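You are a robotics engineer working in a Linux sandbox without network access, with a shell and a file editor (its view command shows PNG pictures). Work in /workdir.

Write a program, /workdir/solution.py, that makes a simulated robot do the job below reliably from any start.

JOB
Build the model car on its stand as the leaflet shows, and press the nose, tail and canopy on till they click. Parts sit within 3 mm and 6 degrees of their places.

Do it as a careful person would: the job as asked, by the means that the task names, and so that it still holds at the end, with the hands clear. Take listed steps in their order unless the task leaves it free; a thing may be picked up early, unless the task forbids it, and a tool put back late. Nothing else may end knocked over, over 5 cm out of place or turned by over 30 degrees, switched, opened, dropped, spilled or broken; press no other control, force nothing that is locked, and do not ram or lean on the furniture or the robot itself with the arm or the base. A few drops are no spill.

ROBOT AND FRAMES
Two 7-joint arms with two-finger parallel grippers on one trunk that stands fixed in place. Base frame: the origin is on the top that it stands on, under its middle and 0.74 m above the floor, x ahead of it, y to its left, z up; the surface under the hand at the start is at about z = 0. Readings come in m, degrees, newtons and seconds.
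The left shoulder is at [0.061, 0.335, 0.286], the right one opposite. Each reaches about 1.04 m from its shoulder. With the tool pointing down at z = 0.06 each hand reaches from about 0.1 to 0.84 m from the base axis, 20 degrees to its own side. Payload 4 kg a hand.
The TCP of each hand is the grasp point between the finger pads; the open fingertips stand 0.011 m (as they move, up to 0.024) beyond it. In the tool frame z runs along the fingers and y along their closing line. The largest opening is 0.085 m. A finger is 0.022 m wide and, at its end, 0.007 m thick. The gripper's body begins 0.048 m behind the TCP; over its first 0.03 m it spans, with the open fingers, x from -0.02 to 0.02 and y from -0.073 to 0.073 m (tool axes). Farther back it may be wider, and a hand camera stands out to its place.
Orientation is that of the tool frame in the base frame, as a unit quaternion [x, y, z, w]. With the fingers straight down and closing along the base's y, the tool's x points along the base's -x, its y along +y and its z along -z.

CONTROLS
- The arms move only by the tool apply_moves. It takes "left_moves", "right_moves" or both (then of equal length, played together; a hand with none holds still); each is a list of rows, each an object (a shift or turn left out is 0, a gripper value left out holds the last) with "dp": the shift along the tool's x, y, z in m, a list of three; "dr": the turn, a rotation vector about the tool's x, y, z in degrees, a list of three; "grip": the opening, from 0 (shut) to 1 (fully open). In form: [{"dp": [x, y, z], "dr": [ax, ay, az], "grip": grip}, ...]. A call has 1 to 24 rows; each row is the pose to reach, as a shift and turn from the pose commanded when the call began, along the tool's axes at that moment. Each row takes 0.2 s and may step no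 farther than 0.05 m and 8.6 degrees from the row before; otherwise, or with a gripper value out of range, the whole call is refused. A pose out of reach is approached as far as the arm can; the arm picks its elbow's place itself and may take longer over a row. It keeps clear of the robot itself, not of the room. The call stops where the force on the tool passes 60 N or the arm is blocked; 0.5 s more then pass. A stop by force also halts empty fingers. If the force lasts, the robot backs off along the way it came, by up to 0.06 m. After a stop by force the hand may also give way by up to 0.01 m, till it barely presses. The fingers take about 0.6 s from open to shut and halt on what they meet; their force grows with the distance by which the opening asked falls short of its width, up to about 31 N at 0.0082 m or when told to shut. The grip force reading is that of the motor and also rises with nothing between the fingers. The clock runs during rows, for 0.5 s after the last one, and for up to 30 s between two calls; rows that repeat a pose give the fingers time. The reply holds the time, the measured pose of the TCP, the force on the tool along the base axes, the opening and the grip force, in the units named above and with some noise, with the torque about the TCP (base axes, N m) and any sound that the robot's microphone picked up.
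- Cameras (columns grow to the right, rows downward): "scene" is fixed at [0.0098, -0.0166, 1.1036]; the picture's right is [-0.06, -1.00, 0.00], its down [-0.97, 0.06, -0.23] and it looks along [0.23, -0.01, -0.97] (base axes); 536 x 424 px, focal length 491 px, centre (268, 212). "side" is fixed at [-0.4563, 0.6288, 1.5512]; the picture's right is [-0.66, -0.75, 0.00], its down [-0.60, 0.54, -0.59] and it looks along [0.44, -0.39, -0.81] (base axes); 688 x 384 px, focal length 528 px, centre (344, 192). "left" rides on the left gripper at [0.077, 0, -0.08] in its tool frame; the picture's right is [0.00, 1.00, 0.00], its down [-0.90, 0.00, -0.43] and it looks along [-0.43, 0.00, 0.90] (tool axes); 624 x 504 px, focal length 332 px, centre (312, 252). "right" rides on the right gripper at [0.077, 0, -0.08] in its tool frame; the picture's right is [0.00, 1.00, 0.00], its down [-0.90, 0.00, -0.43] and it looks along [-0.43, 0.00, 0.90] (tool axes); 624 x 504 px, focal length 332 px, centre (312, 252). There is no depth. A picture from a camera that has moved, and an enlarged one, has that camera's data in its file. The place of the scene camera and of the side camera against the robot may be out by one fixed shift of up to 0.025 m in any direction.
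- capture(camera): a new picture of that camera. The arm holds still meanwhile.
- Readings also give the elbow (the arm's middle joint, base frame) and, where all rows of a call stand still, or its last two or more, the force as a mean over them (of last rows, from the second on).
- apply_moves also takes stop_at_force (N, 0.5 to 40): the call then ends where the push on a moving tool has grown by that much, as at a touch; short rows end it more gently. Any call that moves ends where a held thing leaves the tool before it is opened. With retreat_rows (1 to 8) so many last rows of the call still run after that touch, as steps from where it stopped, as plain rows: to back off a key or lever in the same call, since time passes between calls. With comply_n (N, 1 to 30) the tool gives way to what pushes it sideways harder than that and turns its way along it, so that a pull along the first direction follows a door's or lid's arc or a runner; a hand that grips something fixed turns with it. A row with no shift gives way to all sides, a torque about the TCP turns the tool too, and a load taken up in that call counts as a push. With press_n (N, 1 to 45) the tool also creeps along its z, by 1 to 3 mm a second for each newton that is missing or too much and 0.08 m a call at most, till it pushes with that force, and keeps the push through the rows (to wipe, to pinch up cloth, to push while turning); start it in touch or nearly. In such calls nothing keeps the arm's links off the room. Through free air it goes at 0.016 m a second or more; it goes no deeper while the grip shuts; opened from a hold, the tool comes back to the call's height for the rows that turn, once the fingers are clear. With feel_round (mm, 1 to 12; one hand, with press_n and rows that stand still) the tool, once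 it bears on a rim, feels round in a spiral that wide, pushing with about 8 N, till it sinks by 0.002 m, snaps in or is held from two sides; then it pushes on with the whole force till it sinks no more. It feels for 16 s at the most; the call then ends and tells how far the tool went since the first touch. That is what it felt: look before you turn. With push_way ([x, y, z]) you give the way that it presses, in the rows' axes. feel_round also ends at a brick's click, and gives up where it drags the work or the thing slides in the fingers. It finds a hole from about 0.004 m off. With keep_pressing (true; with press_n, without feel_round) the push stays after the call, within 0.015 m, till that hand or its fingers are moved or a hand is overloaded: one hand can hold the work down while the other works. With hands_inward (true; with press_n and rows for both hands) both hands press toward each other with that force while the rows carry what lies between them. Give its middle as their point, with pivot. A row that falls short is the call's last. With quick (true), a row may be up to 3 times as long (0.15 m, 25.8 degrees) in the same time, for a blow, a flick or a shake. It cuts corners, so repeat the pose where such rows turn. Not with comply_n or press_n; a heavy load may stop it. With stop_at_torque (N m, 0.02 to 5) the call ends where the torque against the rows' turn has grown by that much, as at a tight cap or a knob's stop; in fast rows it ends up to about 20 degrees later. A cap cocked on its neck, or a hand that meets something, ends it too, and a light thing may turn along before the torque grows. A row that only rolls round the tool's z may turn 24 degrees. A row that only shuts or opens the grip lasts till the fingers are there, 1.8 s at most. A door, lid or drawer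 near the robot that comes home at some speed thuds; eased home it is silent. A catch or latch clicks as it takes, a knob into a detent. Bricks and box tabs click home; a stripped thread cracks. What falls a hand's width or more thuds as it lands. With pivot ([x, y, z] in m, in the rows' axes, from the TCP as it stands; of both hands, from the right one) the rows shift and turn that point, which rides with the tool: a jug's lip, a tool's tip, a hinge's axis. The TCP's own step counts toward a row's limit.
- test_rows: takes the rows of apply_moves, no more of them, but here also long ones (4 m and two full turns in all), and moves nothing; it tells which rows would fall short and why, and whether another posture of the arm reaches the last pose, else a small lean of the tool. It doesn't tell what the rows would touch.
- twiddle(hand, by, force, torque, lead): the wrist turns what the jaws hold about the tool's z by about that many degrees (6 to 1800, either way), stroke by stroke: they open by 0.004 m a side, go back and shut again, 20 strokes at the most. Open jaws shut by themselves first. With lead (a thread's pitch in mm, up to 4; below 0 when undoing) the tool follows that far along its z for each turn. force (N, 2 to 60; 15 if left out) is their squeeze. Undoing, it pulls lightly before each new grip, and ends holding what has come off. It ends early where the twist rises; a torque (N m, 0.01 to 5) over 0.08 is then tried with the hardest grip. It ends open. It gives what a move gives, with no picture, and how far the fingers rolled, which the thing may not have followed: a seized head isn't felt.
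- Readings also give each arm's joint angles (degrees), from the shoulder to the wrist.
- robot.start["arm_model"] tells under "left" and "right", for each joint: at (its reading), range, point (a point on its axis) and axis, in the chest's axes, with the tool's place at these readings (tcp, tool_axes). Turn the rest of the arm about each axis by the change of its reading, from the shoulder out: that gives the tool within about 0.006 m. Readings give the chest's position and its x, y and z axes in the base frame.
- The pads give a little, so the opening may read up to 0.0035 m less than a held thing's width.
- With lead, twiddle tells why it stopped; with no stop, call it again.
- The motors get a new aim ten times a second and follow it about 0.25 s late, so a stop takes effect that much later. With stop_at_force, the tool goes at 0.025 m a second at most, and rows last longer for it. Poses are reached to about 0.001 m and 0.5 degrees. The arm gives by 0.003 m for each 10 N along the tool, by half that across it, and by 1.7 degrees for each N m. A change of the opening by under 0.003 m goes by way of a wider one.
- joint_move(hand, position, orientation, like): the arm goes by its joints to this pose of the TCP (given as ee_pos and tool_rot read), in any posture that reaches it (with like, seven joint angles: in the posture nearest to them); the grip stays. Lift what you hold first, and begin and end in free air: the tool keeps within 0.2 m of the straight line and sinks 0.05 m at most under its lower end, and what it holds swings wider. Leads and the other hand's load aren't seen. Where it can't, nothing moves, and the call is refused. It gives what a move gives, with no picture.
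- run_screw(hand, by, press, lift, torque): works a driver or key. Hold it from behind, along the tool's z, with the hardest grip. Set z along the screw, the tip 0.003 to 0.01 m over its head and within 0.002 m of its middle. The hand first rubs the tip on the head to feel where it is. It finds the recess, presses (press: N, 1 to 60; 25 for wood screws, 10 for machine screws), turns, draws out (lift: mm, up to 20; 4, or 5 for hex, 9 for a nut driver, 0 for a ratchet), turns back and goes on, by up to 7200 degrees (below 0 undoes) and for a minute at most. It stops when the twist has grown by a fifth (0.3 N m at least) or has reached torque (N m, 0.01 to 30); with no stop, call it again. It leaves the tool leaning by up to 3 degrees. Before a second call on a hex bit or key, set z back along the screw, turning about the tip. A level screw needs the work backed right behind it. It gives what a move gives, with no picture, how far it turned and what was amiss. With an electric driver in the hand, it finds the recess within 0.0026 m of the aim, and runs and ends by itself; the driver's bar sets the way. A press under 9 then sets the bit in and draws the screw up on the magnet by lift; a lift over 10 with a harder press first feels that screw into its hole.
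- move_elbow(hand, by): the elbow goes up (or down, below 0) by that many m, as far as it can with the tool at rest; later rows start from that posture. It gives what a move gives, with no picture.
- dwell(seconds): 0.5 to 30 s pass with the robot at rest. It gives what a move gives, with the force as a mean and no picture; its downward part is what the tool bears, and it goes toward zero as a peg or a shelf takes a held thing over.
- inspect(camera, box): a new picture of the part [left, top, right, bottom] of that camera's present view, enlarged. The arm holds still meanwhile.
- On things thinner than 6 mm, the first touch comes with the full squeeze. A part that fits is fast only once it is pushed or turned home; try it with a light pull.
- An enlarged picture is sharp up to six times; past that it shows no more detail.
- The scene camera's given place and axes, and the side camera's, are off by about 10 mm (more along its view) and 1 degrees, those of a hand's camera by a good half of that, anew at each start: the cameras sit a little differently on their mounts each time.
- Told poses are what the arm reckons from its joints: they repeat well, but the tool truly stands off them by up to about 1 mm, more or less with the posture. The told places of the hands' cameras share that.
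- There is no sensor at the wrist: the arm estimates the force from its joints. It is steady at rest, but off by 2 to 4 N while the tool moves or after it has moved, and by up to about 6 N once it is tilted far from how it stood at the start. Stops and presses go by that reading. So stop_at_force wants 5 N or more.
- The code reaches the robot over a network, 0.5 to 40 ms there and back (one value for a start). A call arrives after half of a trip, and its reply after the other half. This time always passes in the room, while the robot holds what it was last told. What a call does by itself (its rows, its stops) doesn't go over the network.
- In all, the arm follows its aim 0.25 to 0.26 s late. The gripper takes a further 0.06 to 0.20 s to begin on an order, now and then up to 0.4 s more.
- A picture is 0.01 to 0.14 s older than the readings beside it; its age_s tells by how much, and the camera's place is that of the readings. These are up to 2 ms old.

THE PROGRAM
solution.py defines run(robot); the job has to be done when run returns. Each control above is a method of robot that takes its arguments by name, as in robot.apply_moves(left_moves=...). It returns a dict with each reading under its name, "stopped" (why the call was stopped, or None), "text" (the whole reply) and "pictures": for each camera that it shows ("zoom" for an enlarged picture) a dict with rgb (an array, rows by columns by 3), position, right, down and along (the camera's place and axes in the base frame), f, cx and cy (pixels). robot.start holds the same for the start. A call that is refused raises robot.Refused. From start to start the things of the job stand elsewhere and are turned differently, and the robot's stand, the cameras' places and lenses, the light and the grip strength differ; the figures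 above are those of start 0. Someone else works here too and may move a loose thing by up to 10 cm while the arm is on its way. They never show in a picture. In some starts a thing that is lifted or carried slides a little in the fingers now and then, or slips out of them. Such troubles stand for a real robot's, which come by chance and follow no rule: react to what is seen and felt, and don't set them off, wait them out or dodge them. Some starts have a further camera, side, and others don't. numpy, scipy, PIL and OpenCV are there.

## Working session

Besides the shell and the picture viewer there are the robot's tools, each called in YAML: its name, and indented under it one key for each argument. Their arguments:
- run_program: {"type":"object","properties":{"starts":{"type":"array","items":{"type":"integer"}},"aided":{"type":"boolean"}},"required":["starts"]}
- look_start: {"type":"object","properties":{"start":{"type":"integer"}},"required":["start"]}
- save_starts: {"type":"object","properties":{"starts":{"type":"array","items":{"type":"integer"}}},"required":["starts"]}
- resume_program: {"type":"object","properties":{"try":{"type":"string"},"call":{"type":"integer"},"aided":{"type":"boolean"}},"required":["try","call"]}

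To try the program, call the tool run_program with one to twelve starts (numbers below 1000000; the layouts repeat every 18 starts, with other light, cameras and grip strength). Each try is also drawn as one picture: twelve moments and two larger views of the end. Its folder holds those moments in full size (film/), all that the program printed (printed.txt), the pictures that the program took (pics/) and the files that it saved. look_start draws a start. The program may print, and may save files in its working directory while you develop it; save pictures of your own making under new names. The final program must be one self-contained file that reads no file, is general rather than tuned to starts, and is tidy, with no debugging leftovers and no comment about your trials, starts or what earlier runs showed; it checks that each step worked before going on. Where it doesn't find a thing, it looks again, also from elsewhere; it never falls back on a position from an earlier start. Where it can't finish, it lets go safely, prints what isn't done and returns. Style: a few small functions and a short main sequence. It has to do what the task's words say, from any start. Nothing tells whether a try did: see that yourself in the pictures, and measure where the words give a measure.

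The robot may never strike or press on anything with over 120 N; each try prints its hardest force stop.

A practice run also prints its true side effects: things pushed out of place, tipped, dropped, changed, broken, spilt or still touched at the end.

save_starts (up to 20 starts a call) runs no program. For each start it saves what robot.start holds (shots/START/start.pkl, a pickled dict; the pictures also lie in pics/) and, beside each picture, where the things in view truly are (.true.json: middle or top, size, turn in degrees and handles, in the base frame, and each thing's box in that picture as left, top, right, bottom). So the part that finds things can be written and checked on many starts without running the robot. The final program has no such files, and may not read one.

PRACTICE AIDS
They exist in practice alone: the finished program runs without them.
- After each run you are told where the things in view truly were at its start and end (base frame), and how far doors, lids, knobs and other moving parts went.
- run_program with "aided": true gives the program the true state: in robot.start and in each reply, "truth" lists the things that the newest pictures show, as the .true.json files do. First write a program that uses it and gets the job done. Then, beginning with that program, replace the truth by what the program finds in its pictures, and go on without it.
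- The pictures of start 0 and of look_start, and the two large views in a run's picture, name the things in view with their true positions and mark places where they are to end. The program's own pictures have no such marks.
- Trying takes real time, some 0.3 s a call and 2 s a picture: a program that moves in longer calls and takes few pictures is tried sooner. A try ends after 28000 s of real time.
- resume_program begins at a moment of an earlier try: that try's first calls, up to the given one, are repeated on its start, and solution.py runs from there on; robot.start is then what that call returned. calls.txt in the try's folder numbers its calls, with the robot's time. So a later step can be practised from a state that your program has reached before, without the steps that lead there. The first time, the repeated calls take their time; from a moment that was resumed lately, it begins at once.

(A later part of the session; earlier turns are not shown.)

```bash
cd /workdir && cat src/3_vision.py src/4_search.py
```

```text
# ---------------------------------------------------------------- fitting models to pictures

# Shades as log(red / green), log(green / blue) and log(brightness), each less that of the board.
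PALETTE = {'ground': [(0, 0, 0), (0, 0, -0.6), (0.21, 0.12, 0.63), (0.25, 0.2, 0.35), (0.25, 0.2, -0.3)],
           'blue': [(-0.1, -0.35, 0.5)],
           'orange': [(0.5, 0.1, 0.7), (0.7, 0.3, 0.5), (0.87, 0.6, 0.5)],
           'amber': [(0.38, 0.33, 0.5), (0.45, 0.5, -0.2), (0.6, 0.6, 0.2)],
           'beige': [(0.14, 0.06, 0.63)],
           'dark': [(0.105, -0.05, -0.3), (0.12, -0.02, -0.9)]}
ON_THE_FLAT = (0.01, 0.01, 1e-6, 1e-5, 1e-5, 0.3)
SEATED = (0.01, 0.01, 2e-4, 0.003, 0.003, 0.1)
UPRIGHT = (0.01, 0.01, 1e-4, 1e-4, 1e-4, 0.1)
FREE = (0.01, 0.01, 0.01, 0.3, 0.3, 0.3)
FINE = (2, 1.3, 0.8, 0.5, 0.4)


class View:
    """A picture with its camera's pose, corrected by the arm's and the mount's errors, and the hand that blocks it."""

    def __init__(self, picture, offset=(0, 0, 0), mount=np.eye(4), blockers=(), board_colour=None):
        axes = np.column_stack([picture[name] for name in ('right', 'down', 'along')])
        self.told = pose(picture['position'], Rotation.from_matrix(axes).as_matrix())
        self.pose = pose(offset) @ self.told @ mount
        self.rgb, self.f, self.blockers = np.asarray(picture['rgb']), picture['f'], list(blockers)
        self.middle = np.array([picture['cx'], picture['cy']]) - 0.5
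        self.size = np.array(self.rgb.shape[1::-1])
        self.board_colour, self.levels, self.fields = board_colour, {}, {}

    @property
    def eye(self):
        return self.pose[:3, 3]

    def project(self, points):
        local = (points - self.eye) @ self.pose[:3, :3]
        return local[..., :2] / np.maximum(local[..., 2:], 0.01) * self.f + self.middle

    def on_level(self, pixels, height):
        """Where the pixels' rays meet a level plane."""
        rays = (pixels - self.middle) / self.f @ self.pose[:3, :2].T + self.pose[:3, 2]
        return self.eye + rays * (height - self.eye[2]) / np.minimum(rays[..., 2:], -0.01)

    def scale(self, point):
        """Pixels per metre at that point."""
        return self.f / max((point - self.eye) @ self.pose[:3, 2], 0.03)

    def mask(self, bodies):
        canvas = np.zeros(self.rgb.shape[:2], np.uint8)
        for body in bodies:
            for hull in body.shape.hulls:
                points = apply(body.pose, hull.points)
                if ((points - self.eye) @ self.pose[:3, 2]).max() > 0.04:
                    cv2.fillConvexPoly(canvas, cv2.convexHull(np.rint(self.project(points)).astype(np.int32)), 1)
        return canvas > 0

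    @cached_property
    def colours(self):
        """For each colour of the palette, the pixels that are nearest to it. What is burnt out counts as beige."""
        smooth, board = cv2.GaussianBlur(np.float32(self.rgb), (0, 0), 1.2), np.float32(self.board_colour)
        (red, green, blue), full = cv2.split(np.log((smooth + 8) / (board + 8))), np.log((255 + 8) / (board + 8))
        light = np.max([red, green, blue], axis=0)

        def distance(a, b, c):
            return ((red - np.minimum(green + a, full[0])) ** 2 + (green - np.minimum(blue + b, full[1])) ** 2
                    + 0.02 * (light - c) ** 2)

        nearest = np.argmin([np.min([distance(*shade) for shade in shades], axis=0) for shades in PALETTE.values()], axis=0)
        nearest[(smooth > (251, 251, 230)).all(2)] = list(PALETTE).index('beige')
        return {colour: nearest == index for index, colour in enumerate(PALETTE)}

    def gradients(self, blur):
        """The colour gradients to the right and downward, in units of the picture's grain."""
        level = max(0, round(2 * np.log2(blur)))
        if level not in self.levels:
            vivid = cv2.transform(np.sqrt(np.float32(self.rgb) + 10), 3 * np.eye(3) - 2 / 3)
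            smooth = cv2.GaussianBlur(vivid, (0, 0), 2 ** (level / 2))
            slopes = [cv2.Sobel(smooth, -1, *order) * 2 ** (level / 2) / 8 for order in ((1, 0), (0, 1))]
            grain = max(np.median(norm(slopes[0][::7, ::7], axis=2)), 0.02)
            self.levels[level] = [slope / np.float32(grain) for slope in slopes]
        return self.levels[level]

    def edges(self, body, others, count):
        """The body's edge points that the others don't hide: in space, in the picture, and their normals in the picture."""
        points, ways = body.shape.outline(apply(inv(body.pose), self.eye), count)
        points, ways = apply(body.pose, points), ways @ body.pose[:3, :3].T
        pixels = self.project(points)
        keep = ((pixels > 3) & (pixels < self.size - 4)).all(1)
        for blocker in [*self.blockers, *others]:
            keep[keep] = ~blocker.hides(points[keep], self.eye, 1.2 * MM if blocker in self.blockers else -0.1 * MM)
        normals = unit(self.project(points + ways * MM) - pixels)[:, ::-1] * (1, -1)
        return points[keep], pixels[keep], normals[keep]

    def nearest_edges(self, pixels, normals, reach):
        """Along each normal, the offset (pixels) and the strength of the likeliest edge within reach."""
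        step = max(reach / 8, 0.6)
        offsets = np.arange(-9, 10) * step
        slope = 0
        for aside in (-2.5, 0, 2.5):
            at = (pixels + aside * normals[:, ::-1] * (1, -1))[:, None] + offsets[:, None] * normals[:, None]
            for image, share in zip(self.gradients(reach / 7), normals.T):
                slope = slope + cv2.remap(image, at.astype(np.float32), None, cv2.INTER_LINEAR) * share[:, None, None]
        slope = norm(slope, axis=2) / 3
        before, here, after = slope[:, :-2], slope[:, 1:-1], slope[:, 2:]
        places = offsets[1:-1] + step * np.clip((before - after) / np.minimum(before - 2 * here + after, -1e-6), -1, 1) / 2
        strengths = np.where((here > before) & (here >= after), here, 0)
        best = np.arange(len(pixels)), (np.sqrt(strengths) * np.exp(-1.4 * (places / reach) ** 2)).argmax(1)
        return places[best], strengths[best]

    def edge_field(self, blur):
        """At each pixel, the edge's direction at twice its angle; of length near 1 where the edge is clear."""
        if round(blur) not in self.fields:
            right, down = self.gradients(blur)
            field = np.dstack([(right ** 2 - down ** 2).sum(2), 2 * (right * down).sum(2)])
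            self.fields[round(blur)] = field / (norm(field, axis=2, keepdims=True) + 25)
        return self.fields[round(blur)]


def slide(view, body, reach, others=(), count=200, colour=None):
    """Shifts a body sideways, by up to reach, to where its edges (and colour) match best; gives a score and the body."""
    _, pixels, normals = view.edges(body, others, count)
    if len(pixels) < 10:
        return 0, body
    scale = view.scale(body.centre)
    step = max(1.3 * MM * scale, 1)
    steps = round(reach * scale / step)
    shifts = np.float32(np.mgrid[-steps:steps + 1, -steps:steps + 1].T.reshape(-1, 2) * step)

    def sample(image, places):
        return cv2.remap(image, *(np.add.outer(shifts[:, k], np.float32(places[:, k])) for k in (0, 1)), cv2.INTER_NEAREST)

    field, (u, v) = sample(view.edge_field(0.8 * step), pixels), np.float32(normals).T
    scores = np.maximum(field[..., 0] * (u * u - v * v) + field[..., 1] * (2 * u * v), 0).mean(1)
    if colour:
        cloud = body.shape.coloured.cloud
        scores *= 0.3 + sample(view.colours[colour].view(np.uint8), view.project(apply(body.pose, cloud[::len(cloud) // 40]))).mean(1)
    moved_to = view.on_level(view.project(body.centre) + shifts[scores.argmax()], body.centre[2])
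    return scores.max(), body.moved(pose(moved_to - body.centre))


def fit(view, body, reaches, others, slack, count):
    """The body, moved so that its edges lie on the picture's.

    The edges are sought within each of the reaches (mm) in turn; slack gives the shifts (m) and
    turns (rad) by which its pose may be expected to be wrong.
    """
    scale, total, stiffness = view.scale(body.centre), np.zeros(6), np.power(slack, -2.0)
    for reach in np.maximum(np.multiply(reaches, MM * scale), 2):
        points, pixels, normals = view.edges(body, others, count)
        if len(points) < 10:
            break
        offsets, strengths = view.nearest_edges(pixels, normals, reach)
        inward = -((pixels - view.middle) * normals).sum(1, keepdims=True) / view.f
        pull = np.hstack([normals, inward]) @ view.pose[:3, :3].T * view.f / ((points - view.eye) @ view.pose[:3, 2:3])
        jacobian = np.hstack([pull, np.cross(points - body.centre, pull)])
        trust, step = np.clip((strengths - 1.5) / 3, 0, 1) / reach ** 2, np.zeros(6)
        for tolerance in (0.6, 0.4, 0.25):
            weighted = jacobian.T * trust / (1 + ((offsets - jacobian @ step) / (tolerance * reach)) ** 2) ** 2
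            step = np.linalg.solve(weighted @ jacobian + np.diag(stiffness), weighted @ offsets - stiffness * total)
        total += step
        body = body.moved(twist(step, body.centre))
    return body


def support(view, body, others, count):
    """The share of a body's visible edges that the picture shows right there."""
    _, pixels, normals = view.edges(body, others, count)
    if len(pixels) < 30:
        return 0
    tolerance = max(0.2 * MM * view.scale(body.centre), 0.8)
    offsets, strengths = view.nearest_edges(pixels, normals, 2.5 * tolerance)
    return np.mean((np.abs(offsets) < tolerance) * np.clip(strengths - 1.2, 0, 1))


def refine(view, body, others=(), reaches=(4, 3, 2, 1.3, 0.8, 0.5), slack=FREE, count=400):
    """Fits one body; gives its support and the body."""
    fitted = fit(view, body, reaches, others, slack, count)
    if body.shape is WHEELS:
        fitted.pose = fitted.pose @ turn(Y, rotation_vector(inv(fitted.pose) @ body.pose)[1])
    return support(view, fitted, others, count * 3 // 2), fitted


def leading(scored, count):
    return sorted(scored, key=lambda entry: -entry[0])[:count]


def best(scored):
    return (leading(scored, 1) or [(0, None)])[0]


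def match(view, guesses, reach, others=(), tries=3, **options):
    """The best fit that these guesses at a body lead to, with its support."""
    slid = leading((slide(view, guess, reach, others) for guess in guesses), tries)
    score, body = best(refine(view, body, others, **options) for _, body in slid)
    return best([(score, body), refine(view, body, others, **options)])
# ---------------------------------------------------------------- finding the stand and the parts

DOUBTFUL, LIKELY, SURE = 0.25, 0.45, 0.55


def colours_at(view, points):
    pixels = view.project(points).astype(np.float32).reshape(len(points), -1, 2)
    return cv2.remap(view.rgb, pixels, None, cv2.INTER_LINEAR, borderMode=cv2.BORDER_REPLICATE).reshape(points.shape)


def board_colour(view, car):
    """The colour of the board on both sides of the stand, whatever parts lie about on it."""
    points = np.array([(x * side, y, 12) for x in range(130, 260, 4) for y in range(-90, 120, 4) for side in SIDES])
    colours = np.log(colours_at(view, apply(car, points * MM)) + 1.0)
    return np.exp(np.median(colours - colours[:, 1:2], axis=0) + np.median(colours[:, 1])) - 1


def find_stand(view):
    """The car's rough pose, or that turned end for end, from the pale chassis on its dark stand; with a score."""
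    xs, ys = np.meshgrid(np.arange(0, 0.7, 0.004), np.arange(-0.6, 0.6, 0.004))
    ground = np.dstack([xs, ys, np.full_like(xs, 0.034)])
    plan, matches = np.log(colours_at(view, ground).astype(np.float32).mean(2) + 10), []
    for yaw in range(-180, 0, 3):
        x, y, _ = np.abs(apply(turn(Z, -yaw), ground[:81, :81] - ground[40, 40])).transpose(2, 0, 1) / MM
        pattern = np.select([(x < 100) & (y < 31) | (x < 50) & (y < 44), (x < 125) & (y < 62)], [1, 0], 0.5)
        scores = cv2.matchTemplate(plan, np.float32(pattern), cv2.TM_CCOEFF_NORMED, mask=np.float32((x < 140) & (y < 77)))
        _, score, _, (column, row) = cv2.minMaxLoc(np.nan_to_num(scores, posinf=0))
        matches.append((score, pose(ground[row + 40, column + 40] * (1, 1, 0)) @ turn(Z, yaw)))
    return best(matches)


def front_first(view, car):
    """Turns the car's frame toward the orange FRONT mark on the stand."""
    mark = np.array(list(product(range(75, 118), range(-60, -51), [28]))) * MM
    return max((car, car @ turn(Z, 180)),
               key=lambda turned: np.percentile(colours_at(view, apply(turned, mark)) @ (1.0, 0, -1), 90))


class Bench:
    """The board, the car with so many of the leaflet's steps done, and the loose parts, all as last seen."""

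    def __init__(self, car):
        self.board, self.car, self.done, self.loose = car, car, 0, []

    @property
    def built(self):
        return Body(assembly(self.done), self.car)

    def wanted(self, colour):
        """The kinds of part of this colour that are still to be mounted."""
        return list(dict.fromkeys(step.part for step in LEAFLET[self.done:] if step.part.colour == colour))

    def missing(self, part, score=SURE):
        """Whether more of this kind are still to be mounted than have been seen that clearly."""
        found = sum(body.shape is part and body.score > score for body in self.loose)
        return found < sum(step.part is part for step in LEAFLET[self.done:])

    def in_place(self, body, distance, degrees):
        """Whether the body is that near to the place of the present step, as seen from above."""
        wanted = Body(LEAFLET[self.done].part, self.car @ LEAFLET[self.done].place)
        return body and norm((body.centre - wanted.centre)[:2]) < distance and angle_between(body.pose, wanted.pose) < degrees

    def ground(self, points):
        """The height of the table, the board or the stand under the points."""
        under = [(abs(apply(inv(place), points) - shape.centre) < shape.half)[:, :2].all(1)
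                 for shape, place in ((STAND, self.car), (BOARD, self.board))]
        return np.select(under, [28 * MM, 12 * MM], 0)

    def gap(self, points):
        return (points[:, 2] - self.ground(points)).min()

    def raised_by_car(self, point, radius):
        """How high over the stand the car would bear a thing that lay on it there."""
        cloud = self.built.cloud
        return cloud[norm((cloud - point)[:, :2], axis=1) < radius, 2].max(initial=28 * MM) - 28 * MM


def resting(part, up, yaw):
    return Body(part, turn(Z, yaw) @ frame((0, 0, 0), up, np.roll(up, 1) * (1, 1, 0.9)).T)


def lying_guesses(view, bench, part, up, spot, leans):
    """The ways for a part to lie this side up, flat or over an edge, with its coloured middle seen toward the spot."""
    around = lathe([(0, 1)])[:, [0, 2, 1]]
    uphill = bench.ground(spot + part.radius * around) @ around
    raised = bench.raised_by_car(spot, part.radius / 3)
    yaws = range(0, 180 if part.reversible and abs(up[2]) > 0.99 else 360, 6 if part.radius > 0.04 else 10)
    for yaw, lean in product(yaws, leans if norm(uphill) > MM else [0]):
        body = resting(part, up, yaw).moved(turn(unit(np.cross(uphill, Z)), lean))
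        middle = apply(body.pose, part.coloured.centre)
        height = spot[2] - bench.gap(body.corners + spot - middle) + 0.8 * raised
        yield body.moved(pose(view.on_level(view.project(spot), height) - middle))


def colour_share(view, body):
    """How well the body's outline and the patch of its colour agree, from 0 to 1."""
    inside, coloured = view.mask([Body(body.shape.coloured, body.pose)]), view.colours[body.shape.colour]
    near = cv2.dilate(np.uint8(inside), None, iterations=round(5 * MM * view.scale(body.centre))) > 0
    glare = view.colours['beige'] & ~coloured
    agreeing = np.count_nonzero(inside & coloured) + 0.5 * np.count_nonzero(inside & glare)
    return agreeing / (np.count_nonzero(inside | near & coloured) + 1)


def settle(view, bench, body):
    """Fits a body that lies on the ground or on the car, flat if the picture allows; gives a score and the body."""
    free_support, free = refine(view, body, bench.loose)
    up = max(body.shape.rests, key=lambda rest: free.pose[2, :3] @ rest) @ free.pose[:3, :3].T
    flat = free.moved(turn(unit(np.cross(up, Z)), np.degrees(np.arccos(min(up[2], 1))), free.centre))
    for _ in range(2):
        sight = flat.centre - view.eye
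        flat = flat.moved(pose(-sight / sight[2] * bench.gap(flat.cloud)))
    sunk = bench.ground(free.cloud).min() - free.cloud[:, 2].min()
    afloat = bench.gap(free.cloud) - 0.07 * (bench.ground(free.centre[None])[0] > 0.02)
    doubt = 0.12 + 0.03 * max(sunk, afloat, 0) / MM
    score, body = best([refine(view, flat, bench.loose, slack=ON_THE_FLAT), (free_support - doubt, free)])
    return max(score + 0.02 * body.pose[2, 2], 0) * np.sqrt(colour_share(view, body)), body


def likeliest(view, scored):
    """Of scored poses of one part, that which explains the most edges, such as those of the holes in its underside."""
    def merit(score, body):
        cells = np.rint(view.edges(body, (), 5000)[1] / (1.5 * MM * view.scale(body.centre)))
        return score * len(np.unique(cells, axis=0)) ** 0.3

    score, body = max(scored, key=lambda entry: merit(*entry))
    return score, replace(body, score=score)


def identify(view, bench, parts, spot, reach, anyhow=False):
    """Which of the parts lies near the spot, on one of its sides or else anyhow; gives a score and the body."""
    likely, all_ways = [], Rotation.create_group('I').apply(unit(np.array([0.2, 0.1, 1])))
    for part, up in ((part, up) for part in parts for up in [*part.rests, *all_ways[:60 * anyhow]]):
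        guesses = lying_guesses(view, bench, part, up, spot, [0] if anyhow else [0, 10, 20])
        slid = leading((slide(view, guess, reach, count=120, colour=part.colour) for guess in guesses), 8)
        likely += leading(((score * colour_share(view, body), body) for score, body in slid), 3)
    score, body = best(settle(view, bench, body) for _, body in leading(likely, 40 if anyhow else 8))
    if DOUBTFUL < score < 0.75:
        leaned = [body.moved(turn(axis, 11, body.centre)) for axis in lathe([(0, 1)], 6)[:, [0, 2, 1]]]
        score, body = best([(score, body), *(settle(view, bench, slide(view, guess, 0.004)[1]) for guess in leaned)])
    alike = [Body(part, body.pose @ pose(body.shape.core.centre - part.core.centre))
             for part in parts if np.allclose(part.core.half, body.shape.core.half, atol=2 * MM)]
    return likeliest(view, [(score, body)] + [settle(view, bench, other.reversed(axis)) for other in alike for axis in (0 * X, X, Y, Z)])


def patches(view, colour, known):
    """The middles and lengths of the picture's patches of a colour, apart from the known bodies; nearest first."""
    hidden = cv2.dilate(np.uint8(view.mask([*known, *view.blockers])), None, iterations=3) > 0
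    mask = cv2.blur(np.float32(view.colours[colour] & ~hidden), (9, 9)) > 0.4
    _, _, boxes, middles = cv2.connectedComponentsWithStats(np.uint8(mask))
    found = []
    for (_, _, width, height, area), spot in zip(boxes[1:], view.on_level(middles[1:], 0.025)):
        scale = view.scale(spot)
        if (60 if colour == 'amber' else 300) < area / (scale * MM) ** 2 < 20000:
            found.append((spot, max(width, height) / scale))
    return sorted(found, key=lambda patch: norm(patch[0] - view.eye))
```

```bash
cd /workdir && cat src/5_arm.py src/6_look.py
```

```text
# ---------------------------------------------------------------- the arms

CAMERA = frame((0.077, 0, -0.08), np.array([-0.43, 0, 0.903]), Y)
WRIST = 0.31
FULLY_OPEN = 0.085
BACK_OFF = pose(-0.07 * Z)


def downward(position, heading):
    """The tool pointing straight down, with its camera on the side given in degrees about z."""
    return pose(position) @ turn(Z, heading) @ turn(X, 180)


def raised(tools, height):
    tools = np.array(tools)
    tools[..., 2, 3] = np.maximum(tools[..., 2, 3], height)
    return tools


class Linkage:
    """An arm's joints, to tell which poses it can take."""

    def __init__(self, model, chest):
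        self.zero, self.limits = np.radians(model['at']), np.add(model['range'], np.outer((0, 0, 0, 0, 5, 5, 10), SIDES))
        self.pivots, self.axes = np.add(model['point'], chest), unit(np.array(model['axis']))
        self.zero_tool = frame(np.add(model['tcp'], chest), np.array(model['tool_axes'][2]), model['tool_axes'][0])

    def forward(self, angles):
        """For rows of joint angles (rad): the tool's poses, and the joints' places and axes."""
        chain, places, axes = np.tile(np.eye(4), (len(angles), 1, 1)), [], []
        for pivot, axis, change in zip(self.pivots, self.axes, (angles - self.zero).T):
            places.append(chain[:, :3, :3] @ pivot + chain[:, :3, 3])
            axes.append(chain[:, :3, :3] @ axis)
            link = np.tile(np.eye(4), (len(angles), 1, 1))
            link[:, :3, :3] = Rotation.from_rotvec(np.outer(change, axis)).as_matrix()
            link[:, :3, 3] = pivot - link[:, :3, :3] @ pivot
            chain = chain @ link
        return chain @ self.zero_tool, np.stack(places, 1), np.stack(axes, 1)

    def postures(self, tools):
        """Elbow-up joint angles for tool poses, and the degrees left till a limit or the robot itself is met."""
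        tools = np.reshape(tools, (-1, 4, 4))
        wrists = tools[:, :3, 3] - WRIST * tools[:, :3, 2]
        angles = np.tile(np.radians([0, 25, 0, 90, 0, 60, 0]), (len(tools), 1))
        angles[:, 0] = np.arctan2(*(wrists - self.pivots[0]).T[1::-1]) * self.axes[0, 2]
        for round_ in range(16):
            reached, places, axes = self.forward(angles)
            wrist = reached[:, :3, 3] - WRIST * reached[:, :3, 2]
            turns = np.radians(rotation_vector(tools @ inv(reached)))
            if round_ == 0:
                angles[:, 6] = (turns * axes[:, 6]).sum(1)
                continue
            error = np.hstack([wrists - wrist, 0.3 * turns])
            effect = np.concatenate([np.cross(axes, wrist[:, None] - places), 0.3 * axes], 2)
            effect[:, 2] = 0
            step = (effect @ np.linalg.solve(effect.swapaxes(1, 2) @ effect + 1e-4 * np.eye(6), error[..., None]))[..., 0]
            angles += step / np.maximum(1, 2 * np.abs(step).max(1, keepdims=True))
        angles = (np.degrees(angles) + 180) % 360 - 180
        spare = np.minimum(angles - self.limits[:, 0], self.limits[:, 1] - angles).min(1)
        spans = np.linspace(wrists, (wrists + self.pivots[0]) / 2, 8)[..., :2]
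        room = 300 * np.minimum(norm(spans, axis=-1) - 0.08, norm(spans - self.pivots[0, :2] * (1, -1), axis=-1) - 0.13)
        spare = np.min([spare, angles[:, 3] - 20, room[0], np.maximum(room.min(0), 3)], axis=0)
        return angles, np.where(norm(error, axis=1) < 0.002, spare, -90)


class Arm:
    """One arm with its gripper and camera.

    Its offsets bring the told places of its tool and camera into line with each other and with the other arm's,
    and its mount corrects how the camera sits. What it holds is a body in the tool's frame. It travels above
    the skyline. Its troubles are the goals at which something went wrong.
    """

    def __init__(self, robot, name, sounds):
        self.robot, self.name, self.reply, self.sounds = robot, name, robot.start, sounds
        self.side = 1 if name == 'left' else -1
        self.linkage = Linkage(robot.start['arm_model'][name], robot.start['chest position'])
        self.tool_offset, self.camera_offset, self.mount, self.board_colour = np.zeros(3), np.zeros(3), np.eye(4), None
        self.held, self.held_width, self.skyline, self.troubles = None, 0, 0.1, []
        self.aim = self.goal = self.tool

    def reading(self, what):
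        return np.array(self.reply[f'{self.name}_{what}'])

    @property
    def tool(self):
        return pose(self.reading('ee_pos') + self.tool_offset, Rotation.from_quat(self.reading('tool_rot')).as_matrix())

    @property
    def opening(self):
        return float(self.reading('width'))

    def shift_readings(self, shift):
        self.tool_offset, self.aim = self.tool_offset + shift, pose(shift) @ self.aim

    def strain(self, tools):
        """How awkward it is to take each pose, and to back off and rise from it; endless where that can't be done."""
        tools = np.reshape(tools, (-1, 4, 4))
        costs, fair = np.full(len(tools), np.inf), tools[:, 2, 2] < -0.3
        if fair.any():
            low = np.array([tools[fair], tools[fair] @ BACK_OFF])
            spare = self.linkage.postures([low, raised(low, 0.17)])[1].reshape(4, -1).min(0)
            costs[fair] = np.where(spare > 2, 30 / spare, np.inf)
        for trouble in self.troubles:
            costs += (norm((tools - trouble)[:, :2, 3], axis=1) < 0.08) * (1 + 5 * (angle_between(trouble, tools) < 20))
        return costs + 6 * (1 + tools[:, 2, 2]) + 40 * np.maximum(-self.side * tools[:, 1, 3] - 0.1, 0)

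    def call(self, control, **arguments):
        """Runs one of the robot's controls and notes what was heard; gives the reply."""
        try:
            reply = control(**arguments)
        except self.robot.Refused as refusal:
            raise Setback(f'the {self.name} arm refused: {refusal}') from refusal
        self.sounds += [line for line in reply['text'].splitlines() if line.startswith('heard')]
        return reply

    def follow(self, path, opening=None, **options):
        """Moves through the poses, a row each; gives why it stopped early, if it did."""
        grip = {} if opening is None else {'grip': float(np.clip(opening / FULLY_OPEN, 0, 1))}
        for first in range(0, len(path), 24):
            steps = inv(self.aim) @ np.array(path[first:first + 24])
            rows = [{'dp': step[:3, 3].tolist(), 'dr': rotation_vector(step).tolist(), **grip} for step in steps]
            self.reply = self.call(self.robot.apply_moves, **{f'{self.name}_moves': rows}, **options)
            if stopped := self.arrive(self.aim @ steps[-1]):
                return stopped
        return None

    def arrive(self, aim):
        """Takes note of where a move ended and whether the part is still held; gives why it fell short, if it did."""
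        stopped = self.reply['stopped'] or ('out of reach' if 'out of reach' in self.reply['text'] else None)
        self.aim = self.tool if stopped else aim
        if self.name == 'right' and self.reading('elbow')[1] < -0.5: log('  wide', self.reading('elbow'), self.tool[:3, 3], self.tool[:3, 2], self.reading('joint angles'))
        if stopped: log('  stopped', self.name, stopped[:150], self.reading('force'), self.tool[:3, 3])
        if self.held and ('left the tool' in (stopped or '') or self.opening < min(self.held_width - 4 * MM, 4 * MM)):
            name, self.held = self.held.shape.name, None
            raise Setback(f'the {name} slipped out of the fingers')
        return stopped

    def glide(self, waypoints, opening=None, pace=1.0):
        """Moves through free air along the waypoints, easing in and out, and comes to rest."""
        poses = np.array([self.aim, *waypoints])
        steps = inv(poses[:-1]) @ poses[1:]
        rows = np.maximum(norm(steps[:, :3, 3], axis=1) / 0.045, norm(rotation_vector(steps), axis=1) / 8) / pace
        marks = np.concatenate([[0], np.cumsum(rows + 1e-6)])
        speeds = np.array([0.4] + [1] * int(marks[-1] + 0.95) + [0.5, 0.15, 0])
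        places = np.interp(np.cumsum(speeds) / speeds.sum() * marks[-1], marks, np.arange(len(marks)))
        legs = np.minimum(places.astype(int), len(steps) - 1)
        stopped = self.follow([between(poses[k], poses[k + 1], at - k) for k, at in zip(legs, places)], opening)
        if stopped or norm((self.tool - self.aim)[:3, 3]) > 5 * MM or angle_between(self.tool, self.aim) > 3:
            log('  short', self.name, (self.tool - self.aim)[:3, 3] / MM, self.reading('joint angles'), self.reading('force'))
            self.aim = self.tool
            raise Setback(stopped) if self.reply['stopped'] else OutOfReach(f'the {self.name} arm fell short')
        self.aim = between(self.aim, self.tool, 0.4)

    def creep(self, goal, force, speed=0.01):
        """Moves slowly to the goal, or till it meets that force; gives how far from the goal it ended."""
        rows = max(norm((goal - self.aim)[:3, 3]) / (0.2 * speed), angle_between(goal, self.aim) / 3)
        self.follow([between(self.aim, goal, share) for share in np.linspace(0, 1, int(rows) + 2)[1:]], stop_at_force=force)
        return norm((goal - self.tool)[:3, 3])

    def aloft(self, tools):
        """The poses, raised till the hand and what it holds are above the skyline."""
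        lowest = (np.array(tools)[..., 2, :3] @ self.held.corners.T).min(-1) if self.held else -0.05
        return raised(tools, self.skyline - np.minimum(lowest, -0.03))

    def travel(self, goal, opening=None):
        """Goes up, across as the joints would swing, and down to the goal. If that is barred, goes by the joints."""
        self.goal, (start, end) = goal, self.aloft([self.aim, goal])
        first, last = self.linkage.postures([start, end])[0]
        across, joints, _ = self.linkage.forward(np.radians(np.linspace(first, last, 12)))
        log('  elbow', self.name, self.reading('elbow'), joints[0, 3])
        across[:, 2, 3] = np.linspace(start[2, 3], end[2, 3], 12)
        across[:, 0, 3] = np.minimum(across[:, 0, 3], max(start[0, 3], end[0, 3], 0.35))
        try:
            if np.abs(first - self.reading('joint angles')).max() < 100:
                return self.glide([start, *self.aloft(across[1:-1]), end, goal], opening)
            self.glide([pose(0.05 * Z) @ start])
        except OutOfReach:
            pass
        log('  swing', first, self.reading('joint angles'))
        self.swing(pose(0.05 * Z) @ end, last)
        return self.glide([goal], opening)

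    def swing(self, goal, angles):
        """Changes the arm's posture on the way to the goal."""
        self.reply = self.call(self.robot.joint_move, hand=self.name, position=(goal[:3, 3] - self.tool_offset).tolist(),
                               orientation=Rotation.from_matrix(goal[:3, :3]).as_quat().tolist(), like=angles.tolist())
        if stopped := self.arrive(goal):
            raise Setback(stopped)

    def take(self, body, grasp):
        """Moves the open fingers round the body and shuts them on it."""
        tool = body.pose @ grasp.tool
        self.glide([tool @ pose(-0.055 * Z)], grasp.width + SPREAD, pace=0.4)
        if self.creep(tool, 10, speed=0.025) > 3 * MM:
            log('  short', (inv(tool) @ self.tool)[:3, 3] / MM, self.reading('joint angles'), self.reading('force'))
            raise Setback(f'something is in the way of the {body.shape.name}')
        self.follow([self.aim] * 2, 0)
        log('  gripped', self.opening, grasp.width, self.reading('finger_force'), self.reading('force'), (inv(self.tool) @ tool)[:3, 3] / MM)
        if abs(self.opening - grasp.width) > 4 * MM:
            self.let_go(max(self.opening, grasp.width) + SPREAD)
            raise Setback(f'the {body.shape.name} was not caught')
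        self.held, self.held_width = body.moved(inv(self.tool)), max(self.opening, grasp.width)

    def let_go(self, opening):
        """Opens the fingers that far and backs off."""
        self.held = None
        self.follow([self.aim] * 2, opening)
        self.glide([self.aim @ BACK_OFF], pace=0.3)

    def look(self, points=None, border=0.0):
        """A picture from the hand, enlarged to these points and a border (m) round them."""
        setting = self.camera_offset, self.mount, [hand_at(self.tool, self.opening)], self.board_colour
        if points is None:
            return View(self.call(self.robot.capture, camera=self.name)['pictures'][self.name], *setting)
        whole = View(self.robot.start['pictures'][self.name])
        whole.pose = self.tool @ CAMERA @ self.mount
        pixels = np.clip(whole.project(points), 0, whole.size)
        needed = np.ptp(pixels, axis=0) + 2 * border * whole.scale(points.mean(0))
        size = whole.size * np.clip((needed / whole.size).max(), 1 / 6, 0.98)
        corner = np.clip((pixels.min(0) + pixels.max(0) - size) / 2, 0, whole.size - size)
        reply = self.call(self.robot.inspect, camera=self.name, box=[round(value) for value in (*corner, *(corner + size))])
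        return View(reply['pictures']['zoom'], *setting)
# ---------------------------------------------------------------- looking

def levelled(car):
    return frame((*car[:2, 3], 0), Z, car[:3, 0])


def match_chassis(view, car):
    guesses = [pose(Z * z * MM) @ car @ turn(Z, yaw) for z in range(-28, 29, 4) for yaw in (-4, -2, 0, 2, 4)]
    return match(view, [Body(CHASSIS, guess) for guess in guesses], 0.025, tries=5, count=1000)


def scattered(body, reach, yaws):
    """Guesses at a body that may stand that far off, and be turned."""
    shifts = np.arange(-reach, reach + MM, 0.03)
    return [body.moved(pose((x, y, 0)) @ turn(Z, yaw, body.centre)) for x, y, yaw in product(shifts, shifts, yaws)]


def find_car(arm, rough):
    """The car's pose as seen from above its rough place."""
    arm.travel(downward(rough[:3, 3] + 0.25 * Z, 0), FULLY_OPEN)
    view = arm.look(Body(STAND, rough).corners, 0.09)
    slid = leading((slide(view, guess, 0.018) for guess in scattered(Body(CHASSIS, rough), 0.09, (-4, 0, 4))), 3)
    _, chassis = best(match_chassis(view, body.pose) for _, body in slid)
    log('find car', _, view=view, bodies=[chassis])
    return levelled(front_first(view, chassis.pose))


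def calibrate(arm, car):
    """Looks at the chassis from several sides to learn how the camera sits on the hand; gives the car's pose."""
    car, overview, sights = find_car(arm, car), arm.look(), []
    arm.shift_readings((overview.told - arm.tool @ CAMERA)[:3, 3])
    for heading, aside in ((0, 0.07), (0, -0.07), (-45, 0), (70, 0.05), (130, 0)):
        arm.travel(downward((*car[:2, 3], 0.16), -heading * arm.side) @ pose(Y * aside))
        view = arm.look(Body(STAND, car).corners, 0.02)
        score, chassis = match_chassis(view, car)
        log('chassis', score, view=view, bodies=[chassis])
        if score > 0.5:
            sights.append((view.told, inv(view.pose) @ chassis.pose))
    if len(sights) < 4:
        raise Setback('the chassis is not to be seen')

    def unpack(values):
        return twist(values[:6]), pose((*values[6:8], 0)) @ car @ turn(Z, values[8])

    def misses(values):
        mount, placed = unpack(values)
        return np.ravel([apply(told @ mount @ seen - placed, box(0.05, 0.03, (0.04, 0.06))) for told, seen in sights])

    solved = least_squares(misses, np.zeros(9), loss='soft_l1', f_scale=0.2 * MM)
    log('calibrated', arm.name, solved.x[:3] / MM, np.degrees(solved.x[3:6]), solved.x[6:], solved.fun.std() / MM)
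    if solved.fun.std() > 0.4 * MM:
        raise Setback('the views of the chassis do not agree')
    arm.board_colour, (arm.mount, car) = board_colour(overview, car), unpack(solved.x)
    return car


def survey(arm, bench, point, width, lost=None):
    """Looks down on the table round a point and notes the parts that lie there; a lost one may lie anyhow, even on the car."""
    def near(spot):
        return abs(spot[1] - point[1]) < width and 0.04 < spot[0] < bench.board[0, 3] + 0.22

    arm.travel(downward((*point[:2], 0.36), 0) @ turn(Y, 12), FULLY_OPEN)
    view = arm.look()
    bench.loose = [body for body in bench.loose if body.score > SURE or not near(body.centre)]
    log('survey', point, lost and lost.name, view=view)
    for colour in [lost.colour] if lost else PALETTE:
        parts, tried = [lost] if lost else bench.wanted(colour), []
        alike = [Body(step.part.coloured, bench.car @ step.place) for step in LEAFLET[:bench.done] if step.part.colour == colour]
        while any(map(bench.missing, parts)):
            spots = [(spot, size) for spot, size in patches(view, colour, bench.loose + (alike if lost else [bench.built]))
                     if near(spot) and all(norm(spot - other) > 0.008 for other in tried)]
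            if not spots:
                break
            spot, size = spots[0]
            tried.append(spot)
            reach = 0.008 + (0.3 if lost else 0.15) * size
            close = arm.look(spot[None], 0.06 + reach)
            score, body = identify(close, bench, parts, spot, reach, anyhow=bool(lost))
            log('found', body.shape.name, score, body.centre, body.pose[2, :3], view=close, bodies=[body])
            if score > LIKELY:
                bench.loose.append(body)


def see_loose(arm, bench, body):
    """Looks closely at a loose part and notes how it lies; gives it if that is much as was thought."""
    bench.loose.remove(body)
    view, part = arm.look(body.corners, 0.015), body.shape
    score, seen = best(settle(view, bench, guess) for guess in (body, slide(view, body, 0.008)[1]))
    afresh = identify(view, bench, bench.wanted(part.colour), apply(body.pose, part.coloured.centre), 0.008)
    score, seen = likeliest(view, [(1.03 * score, seen), afresh])
    seen.pose = min(seen.pose @ seen.shape.twins, key=lambda twin: angle_between(twin, body.pose))
    log('before pick', score, (seen.centre - body.centre) / MM, rotation_vector(inv(body.pose) @ seen.pose), view=view, bodies=[seen])
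    shift, angle = norm(seen.centre - body.centre), angle_between(seen.pose, body.pose)
    if score < (DOUBTFUL if shift < 3 * MM and angle < 5 else LIKELY):
        raise Setback(f'the {part.name} is no longer there')
    bench.loose.append(seen)
    if seen.shape is not part or shift > 8 * MM or angle > 25:
        raise Setback(f'the {part.name} lies otherwise')
    return seen


def see_held(arm):
    """Finds how the part sits in the fingers, between which it may have slid and turned."""
    body, tool = arm.held.moved(arm.tool), arm.tool
    view, pads = arm.look(body.corners, 0.012), apply(tool, 0.015 * Z)
    for widest, enough in ((6, 0.65), (90, 0.45)):
        guesses = [body.moved(pose(depth * tool[:3, 2]) @ turn(tool[:3, 1], angle, pads))
                   for angle in range(-widest, widest + 1, 6) for depth in (-4 * MM, 0, 4 * MM, 8 * MM)]
        score, seen = best([refine(view, body, reaches=FINE), match(view, guesses, 0.01, tries=3 + widest // 10)])
        if body.shape is PANEL:
            score, seen = likeliest(view, [(1.03 * score, seen)] + [refine(view, seen.reversed(axis)) for axis in (X, Y, Z)])
        log('held', score, (seen.centre - body.centre) @ tool[:3, :3] / MM, rotation_vector(seen.pose @ inv(body.pose)) @ tool[:3, :3], view=view, bodies=[seen])
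        if score > enough:
            arm.held = seen.moved(inv(tool))
            return
    raise Setback(f'the {body.shape.name} is not to be seen in the fingers')


def see_car(arm, bench, part):
    """The car's pose as the arm sees it from where it is, past that part. Looks farther if the stand has been moved."""
    built, options = bench.built, {'slack': UPRIGHT, 'count': 3000}
    view = arm.look(built.corners)
    moved_score, moved = match(view, [built], 0.006, [part], **options)
    score, seen = best([refine(view, built, [part], FINE, **options), (moved_score - 0.08, moved)])
    log('car', score, (seen.centre - built.centre) / MM, rotation_vector(seen.pose @ inv(built.pose)), view=view, bodies=[seen, part])
    if score < 0.4:
        view = arm.look()
        score, seen = best([(score, seen), match(view, scattered(built, 0.09, range(-30, 31, 4)), 0.018, [part], 6, **options)])
        log('car far', score, (seen.centre - built.centre) / MM, rotation_vector(seen.pose @ inv(built.pose)), view=view, bodies=[seen, part])
    if score < 0.3:
        raise Setback('the car is not to be seen')
    bench.car = levelled(seen.pose)
    return seen.pose


def see_mounted(arm, bench, step):
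    """Whether the part looks fully down in its place, and the part as seen near there (None if it is not)."""
    arm.follow([arm.aim] * 2, FULLY_OPEN)
    car = see_car(arm, bench, Body(step.part, bench.car @ step.place))
    body, built = Body(step.part, car @ step.place), [Body(bench.built.shape, car)]
    view = arm.look(body.corners, 0.015)
    down_score, down = best([refine(view, body, built, FINE, slack=SEATED), match(view, [body], 0.004, built, slack=SEATED)])
    guesses = [body.moved(pose(height * MM * Z) @ turn(axis, 12, body.centre))
               for height in np.arange(3, step.guided + 10, 4) for axis in (0 * X, X, -X, Y, -Y)]
    free_score, free = match(view, guesses, 0.006, built)
    score, seen = best([(down_score, down), (free_score - 0.1, free)])
    log('mounted', step.part.name, down_score, (down.centre - body.centre) / MM, rotation_vector(inv(body.pose) @ down.pose), free_score, (free.centre - body.centre) / MM, view=view, bodies=[seen] + built)
    return seen is down, seen if score > 0.42 else None
```

```bash
cd /workdir && cat src/7_plan.py
```

```text
# ---------------------------------------------------------------- choosing grasps and places

SPREAD = 8 * MM
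RELEASE = 4 * MM
ROBOT_FEET = np.array([(x + 0.055 * np.cos(a), y + 0.055 * np.sin(a), z)
                       for x, y in ((0.01, 0), (0.061, 0.335), (0.061, -0.335))
                       for a in np.arange(0, 6.28, 0.15) for z in np.arange(0, 0.4, 0.01)])


def cheapest(options, extra_cost, enough=12):
    """Of entries (cost, *option), an option that costs least with its extra cost, which is worked out only as needed."""
    least, chosen = np.inf, None
    for cost, *option in sorted(options, key=lambda entry: entry[0]):
        if cost >= least or not enough:
            break
        total = cost + extra_cost(*option)
        enough -= bool(total < np.inf)
        if total < least:
            least, chosen = total, option
    return chosen


def tightness(gap):
    return 3 * MM / gap if gap > MM else np.inf


class Room:
    """The room that there is for a hand between the things on the bench, apart from one."""

    def __init__(self, bench, apart_from=None):
        clouds = [body.cloud for body in (Body(CHOCKS, bench.board), bench.built, *bench.loose) if body is not apart_from]
        self.bench, self.points = bench, np.vstack([ROBOT_FEET, apply(bench.board, BOARD.ridges[0, ::3]), *clouds])

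    def gap(self, tool, opening):
        """How far the hand keeps from the things, the ground, the leaflet, and the walls behind it and to the right."""
        hand = hand_at(tool, opening), Body(WRIST_AND_CAMERA, tool)
        corners = np.vstack([body.corners for body in hand])
        ahead, aside, up = (corners - self.bench.board[:3, 3]).T
        outer = np.minimum(np.where(up < 0.28, np.where(abs(aside) < 0.27, 0.2, 0.25) + up / 2, 0.43) - ahead, 0.61 + aside).min()
        gap = min(outer, self.bench.gap(corners))
        return gap if gap < 0 else min(gap, *(body.clearance(self.points) for body in hand))

    def holding_cost(self, tool, width):
        """How tight it is to come to this pose with open fingers and to shut them there, or the other way round."""
        cost = 0
        for back, opening in ((0, width), (0, width + SPREAD), (0.025, width + SPREAD), (0.06, FULLY_OPEN)):
            if cost < np.inf:
                cost = max(cost, tightness(self.gap(tool @ pose(-back * Z), opening)))
        return cost

    def release_height(self, tool, width, most):
        """How far above this pose, at which a part sits in its place, there is room to let go; endless if over most (mm)."""
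        heights = np.arange(0, most + 0.1, 0.5) * MM if tool[2, 2] < -0.8 else ()
        first = bisect_left(heights, True, key=lambda height: all(
            self.gap(pose(height * Z) @ tool, opening) > 0.6 * MM for opening in (width + RELEASE, width)))
        return heights[first] if first < len(heights) else np.inf

    def free_spots(self, radius):
        """Points on the ground near the car with that much room round them, each with a cost."""
        spots = np.array(list(product(np.arange(-0.06, 0.15, 0.03), np.arange(-0.45, 0.46, 0.03), [0]))) + self.bench.board[:3, 3]
        spots[:, 2] = self.bench.ground(spots)
        spare = KDTree(self.points[:, :2]).query(spots[:, :2])[0] - radius
        return [(0.1 / room + 5 * abs(spot[1]), spot) for room, spot in zip(spare, spots) if room > 0.005]


class Picks:
    """The ways for the arms to pick up one of these loose parts, each as (cost, arm, body, grasp)."""

    def __init__(self, bench, arms, bodies, askew=False):
        self.bench, self.arms, self.part = bench, arms, bodies[0].shape
        grasps = self.part.skewed_grasps if askew else self.part.grasps
        self.rooms, self.costs, self.ways = {body: Room(bench, body) for body in bodies}, {}, []
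        for arm, body in product(arms, bodies):
            strains = arm.strain(body.pose @ [grasp.tool for grasp in grasps])
            self.ways += [(strain + grasp.cost, arm, body, grasp) for strain, grasp in zip(strains, grasps) if strain < np.inf]

    def cost(self, _, body, grasp):
        if (body, grasp) not in self.costs:
            self.costs[body, grasp] = self.rooms[body].holding_cost(body.pose @ grasp.tool, grasp.width)
        return self.costs[body, grasp]

    def to_mount(self, step):
        """The best pick after which the same hand can mount the part."""
        options = []
        for arm, twin in product(self.arms, self.part.twins):
            ways, place = [way for way in self.ways if way[1] is arm], self.bench.car @ step.place @ twin
            strains = arm.strain([place @ grasp.tool for *_, grasp in ways]) if ways else []
            options += [(cost + strain + 6 * np.arccos(-0.999 * pick[2].tool[2, 2]), *pick, place) for (cost, *pick), strain in zip(ways, strains)]

        def extra_cost(arm, body, grasp, place):
            cost = self.cost(arm, body, grasp)
            return cost + (cost < np.inf and 400 * self.rooms[body].release_height(place @ grasp.tool, grasp.width, step.guided - 1.5))

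        chosen = cheapest(options, extra_cost)
        return chosen and chosen[:3]

    def to_stand_up(self):
        """The best pick after which the same hand can set the part down upright."""
        return cheapest([way for way in self.ways if stands_it_up(self.part, way[3])], self.cost)

    def to_hand_over(self):
        """The best pick after which the other hand can take the part from above, followed by that second grasp."""
        seconds = [grasp for grasp in self.part.grasps if stands_it_up(self.part, grasp)]
        firm = [way for way in self.ways if way[3].cost < 9]
        options = [(cost + second.cost + 8 * (1 + second.tool[2, 2]), *pick, second)
                   for (cost, *pick), second in product(firm, seconds) if -0.75 < pick[2].tool[:3, 2] @ second.tool[:3, 2] < 0.3]

        def extra_cost(arm, body, grasp, second):
            cost = self.cost(arm, body, grasp)
            cost += cost < np.inf and 2 * tightness(gap_between_hands(grasp, second) - MM)
            return cost + (cost < np.inf and plan_meeting(self.bench, arm, self.arms[arm.side > 0], grasp, second)[0])

        return cheapest(options, extra_cost)

    def to_shift(self):
        """The best pick of any kind."""
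        return cheapest(self.ways, self.cost)


@cache
def stands_it_up(part, grasp):
    lowest = min(body.corners[:, 2].min() for body in (hand_at(grasp.tool, grasp.width + SPREAD), Body(WRIST_AND_CAMERA, grasp.tool)))
    return grasp.tool[2, 2] < -0.45 and lowest > part.corners[:, 2].min() + 2 * MM


def gap_between_hands(first, second):
    """How far two open hands keep from each other when they have these grasps on one part."""
    hands = [(hand_at(grasp.tool, grasp.width + SPREAD), hand_at(grasp.tool, grasp.width), Body(WRIST_AND_CAMERA, grasp.tool))
             for grasp in (first, second)]
    return min(one.clearance(apply(other.pose, other.shape.ridges[0, ::2]))
               for ones, others in (hands, hands[::-1]) for one, other in product(ones, others))


def plan_meeting(bench, giver, taker, first, second):
    """The cost of the best place left of the car for passing a part from one grasp to the other, and the giver's pose there."""
    towards, back = first.tool[:3, 2], second.tool[:3, 2]
    middle = frame((first.tool + second.tool)[:3, 3] / 2, -towards - back, towards - back)
    parts = np.array([pose((x, bench.car[1, 3] + aside, 0.15)) @ turn(Z, yaw - 90 * giver.side) @ inv(middle)
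                      for x, aside, yaw in product(bench.board[0, 3] + np.array([0.03, 0.09]), (0.18, 0.24), (-25, 0, 25))])
    costs = giver.strain(parts @ first.tool) + taker.strain(parts @ second.tool)
    return costs.min(), parts[costs.argmin()] @ first.tool


def plan_mount(bench, arm, step):
    """Which way round the held part goes into its place in the car's frame, and at what height to let go of it."""
    room, places = Room(bench), step.place @ step.part.twins

    def height(place):
        return room.release_height(bench.car @ place @ inv(arm.held.pose), arm.held_width, step.guided)

    chosen = cheapest(zip(arm.strain(bench.car @ places @ inv(arm.held.pose)), places), lambda place: 400 * height(place))
    return chosen and (chosen[0], height(chosen[0]))


def plan_set_down(bench, arms, arm):
    """Where the held part can be set down: upright if that can be done, and so that the next pick gets it further."""
    room, part, options = Room(bench), arm.held.shape, []
    spots = room.free_spots(part.radius)
    later = np.minimum(arm.strain([downward(spot, 0) for _, spot in spots]), 15)
    spots = leading(((-cost - strain - 5 * norm(spot - arm.tool[:3, 3]), spot) for (cost, spot), strain in zip(spots, later)), 16)
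    for up, yaw, (merit, spot) in product(part.rests, range(0, 360, 30), spots):
        body = resting(part, up, yaw)
        options.append((50 * (1 - up[2]) - merit, body.moved(pose(spot - (*body.centre[:2], body.corners[:, 2].min())))))
    strains = arm.strain([body.pose for _, body in options] @ inv(arm.held.pose))
    options = [(cost + strain, body) for (cost, body), strain in zip(options, strains)]

    def holding_cost(body):
        return room.holding_cost(pose(MM * Z) @ body.pose @ inv(arm.held.pose), arm.held_width)

    def leads_on(body):
        picks = Picks(bench, arms, [body])
        return picks.to_mount(LEAFLET[bench.done]) if body.pose[2, 2] > 0.9 else picks.to_stand_up() or picks.to_hand_over()

    roomy = (body for cost, body in sorted(options, key=lambda entry: entry[0]) if cost + holding_cost(body) < np.inf)
    chosen = list(islice(filter(leads_on, islice(roomy, 0, 90, 3)), 1))
    chosen = chosen or cheapest(options, lambda body: min(holding_cost(body), 200), 500)
    if not chosen:
        raise Setback(f'there is nowhere to set the {part.name} down')
    return chosen[0]
```

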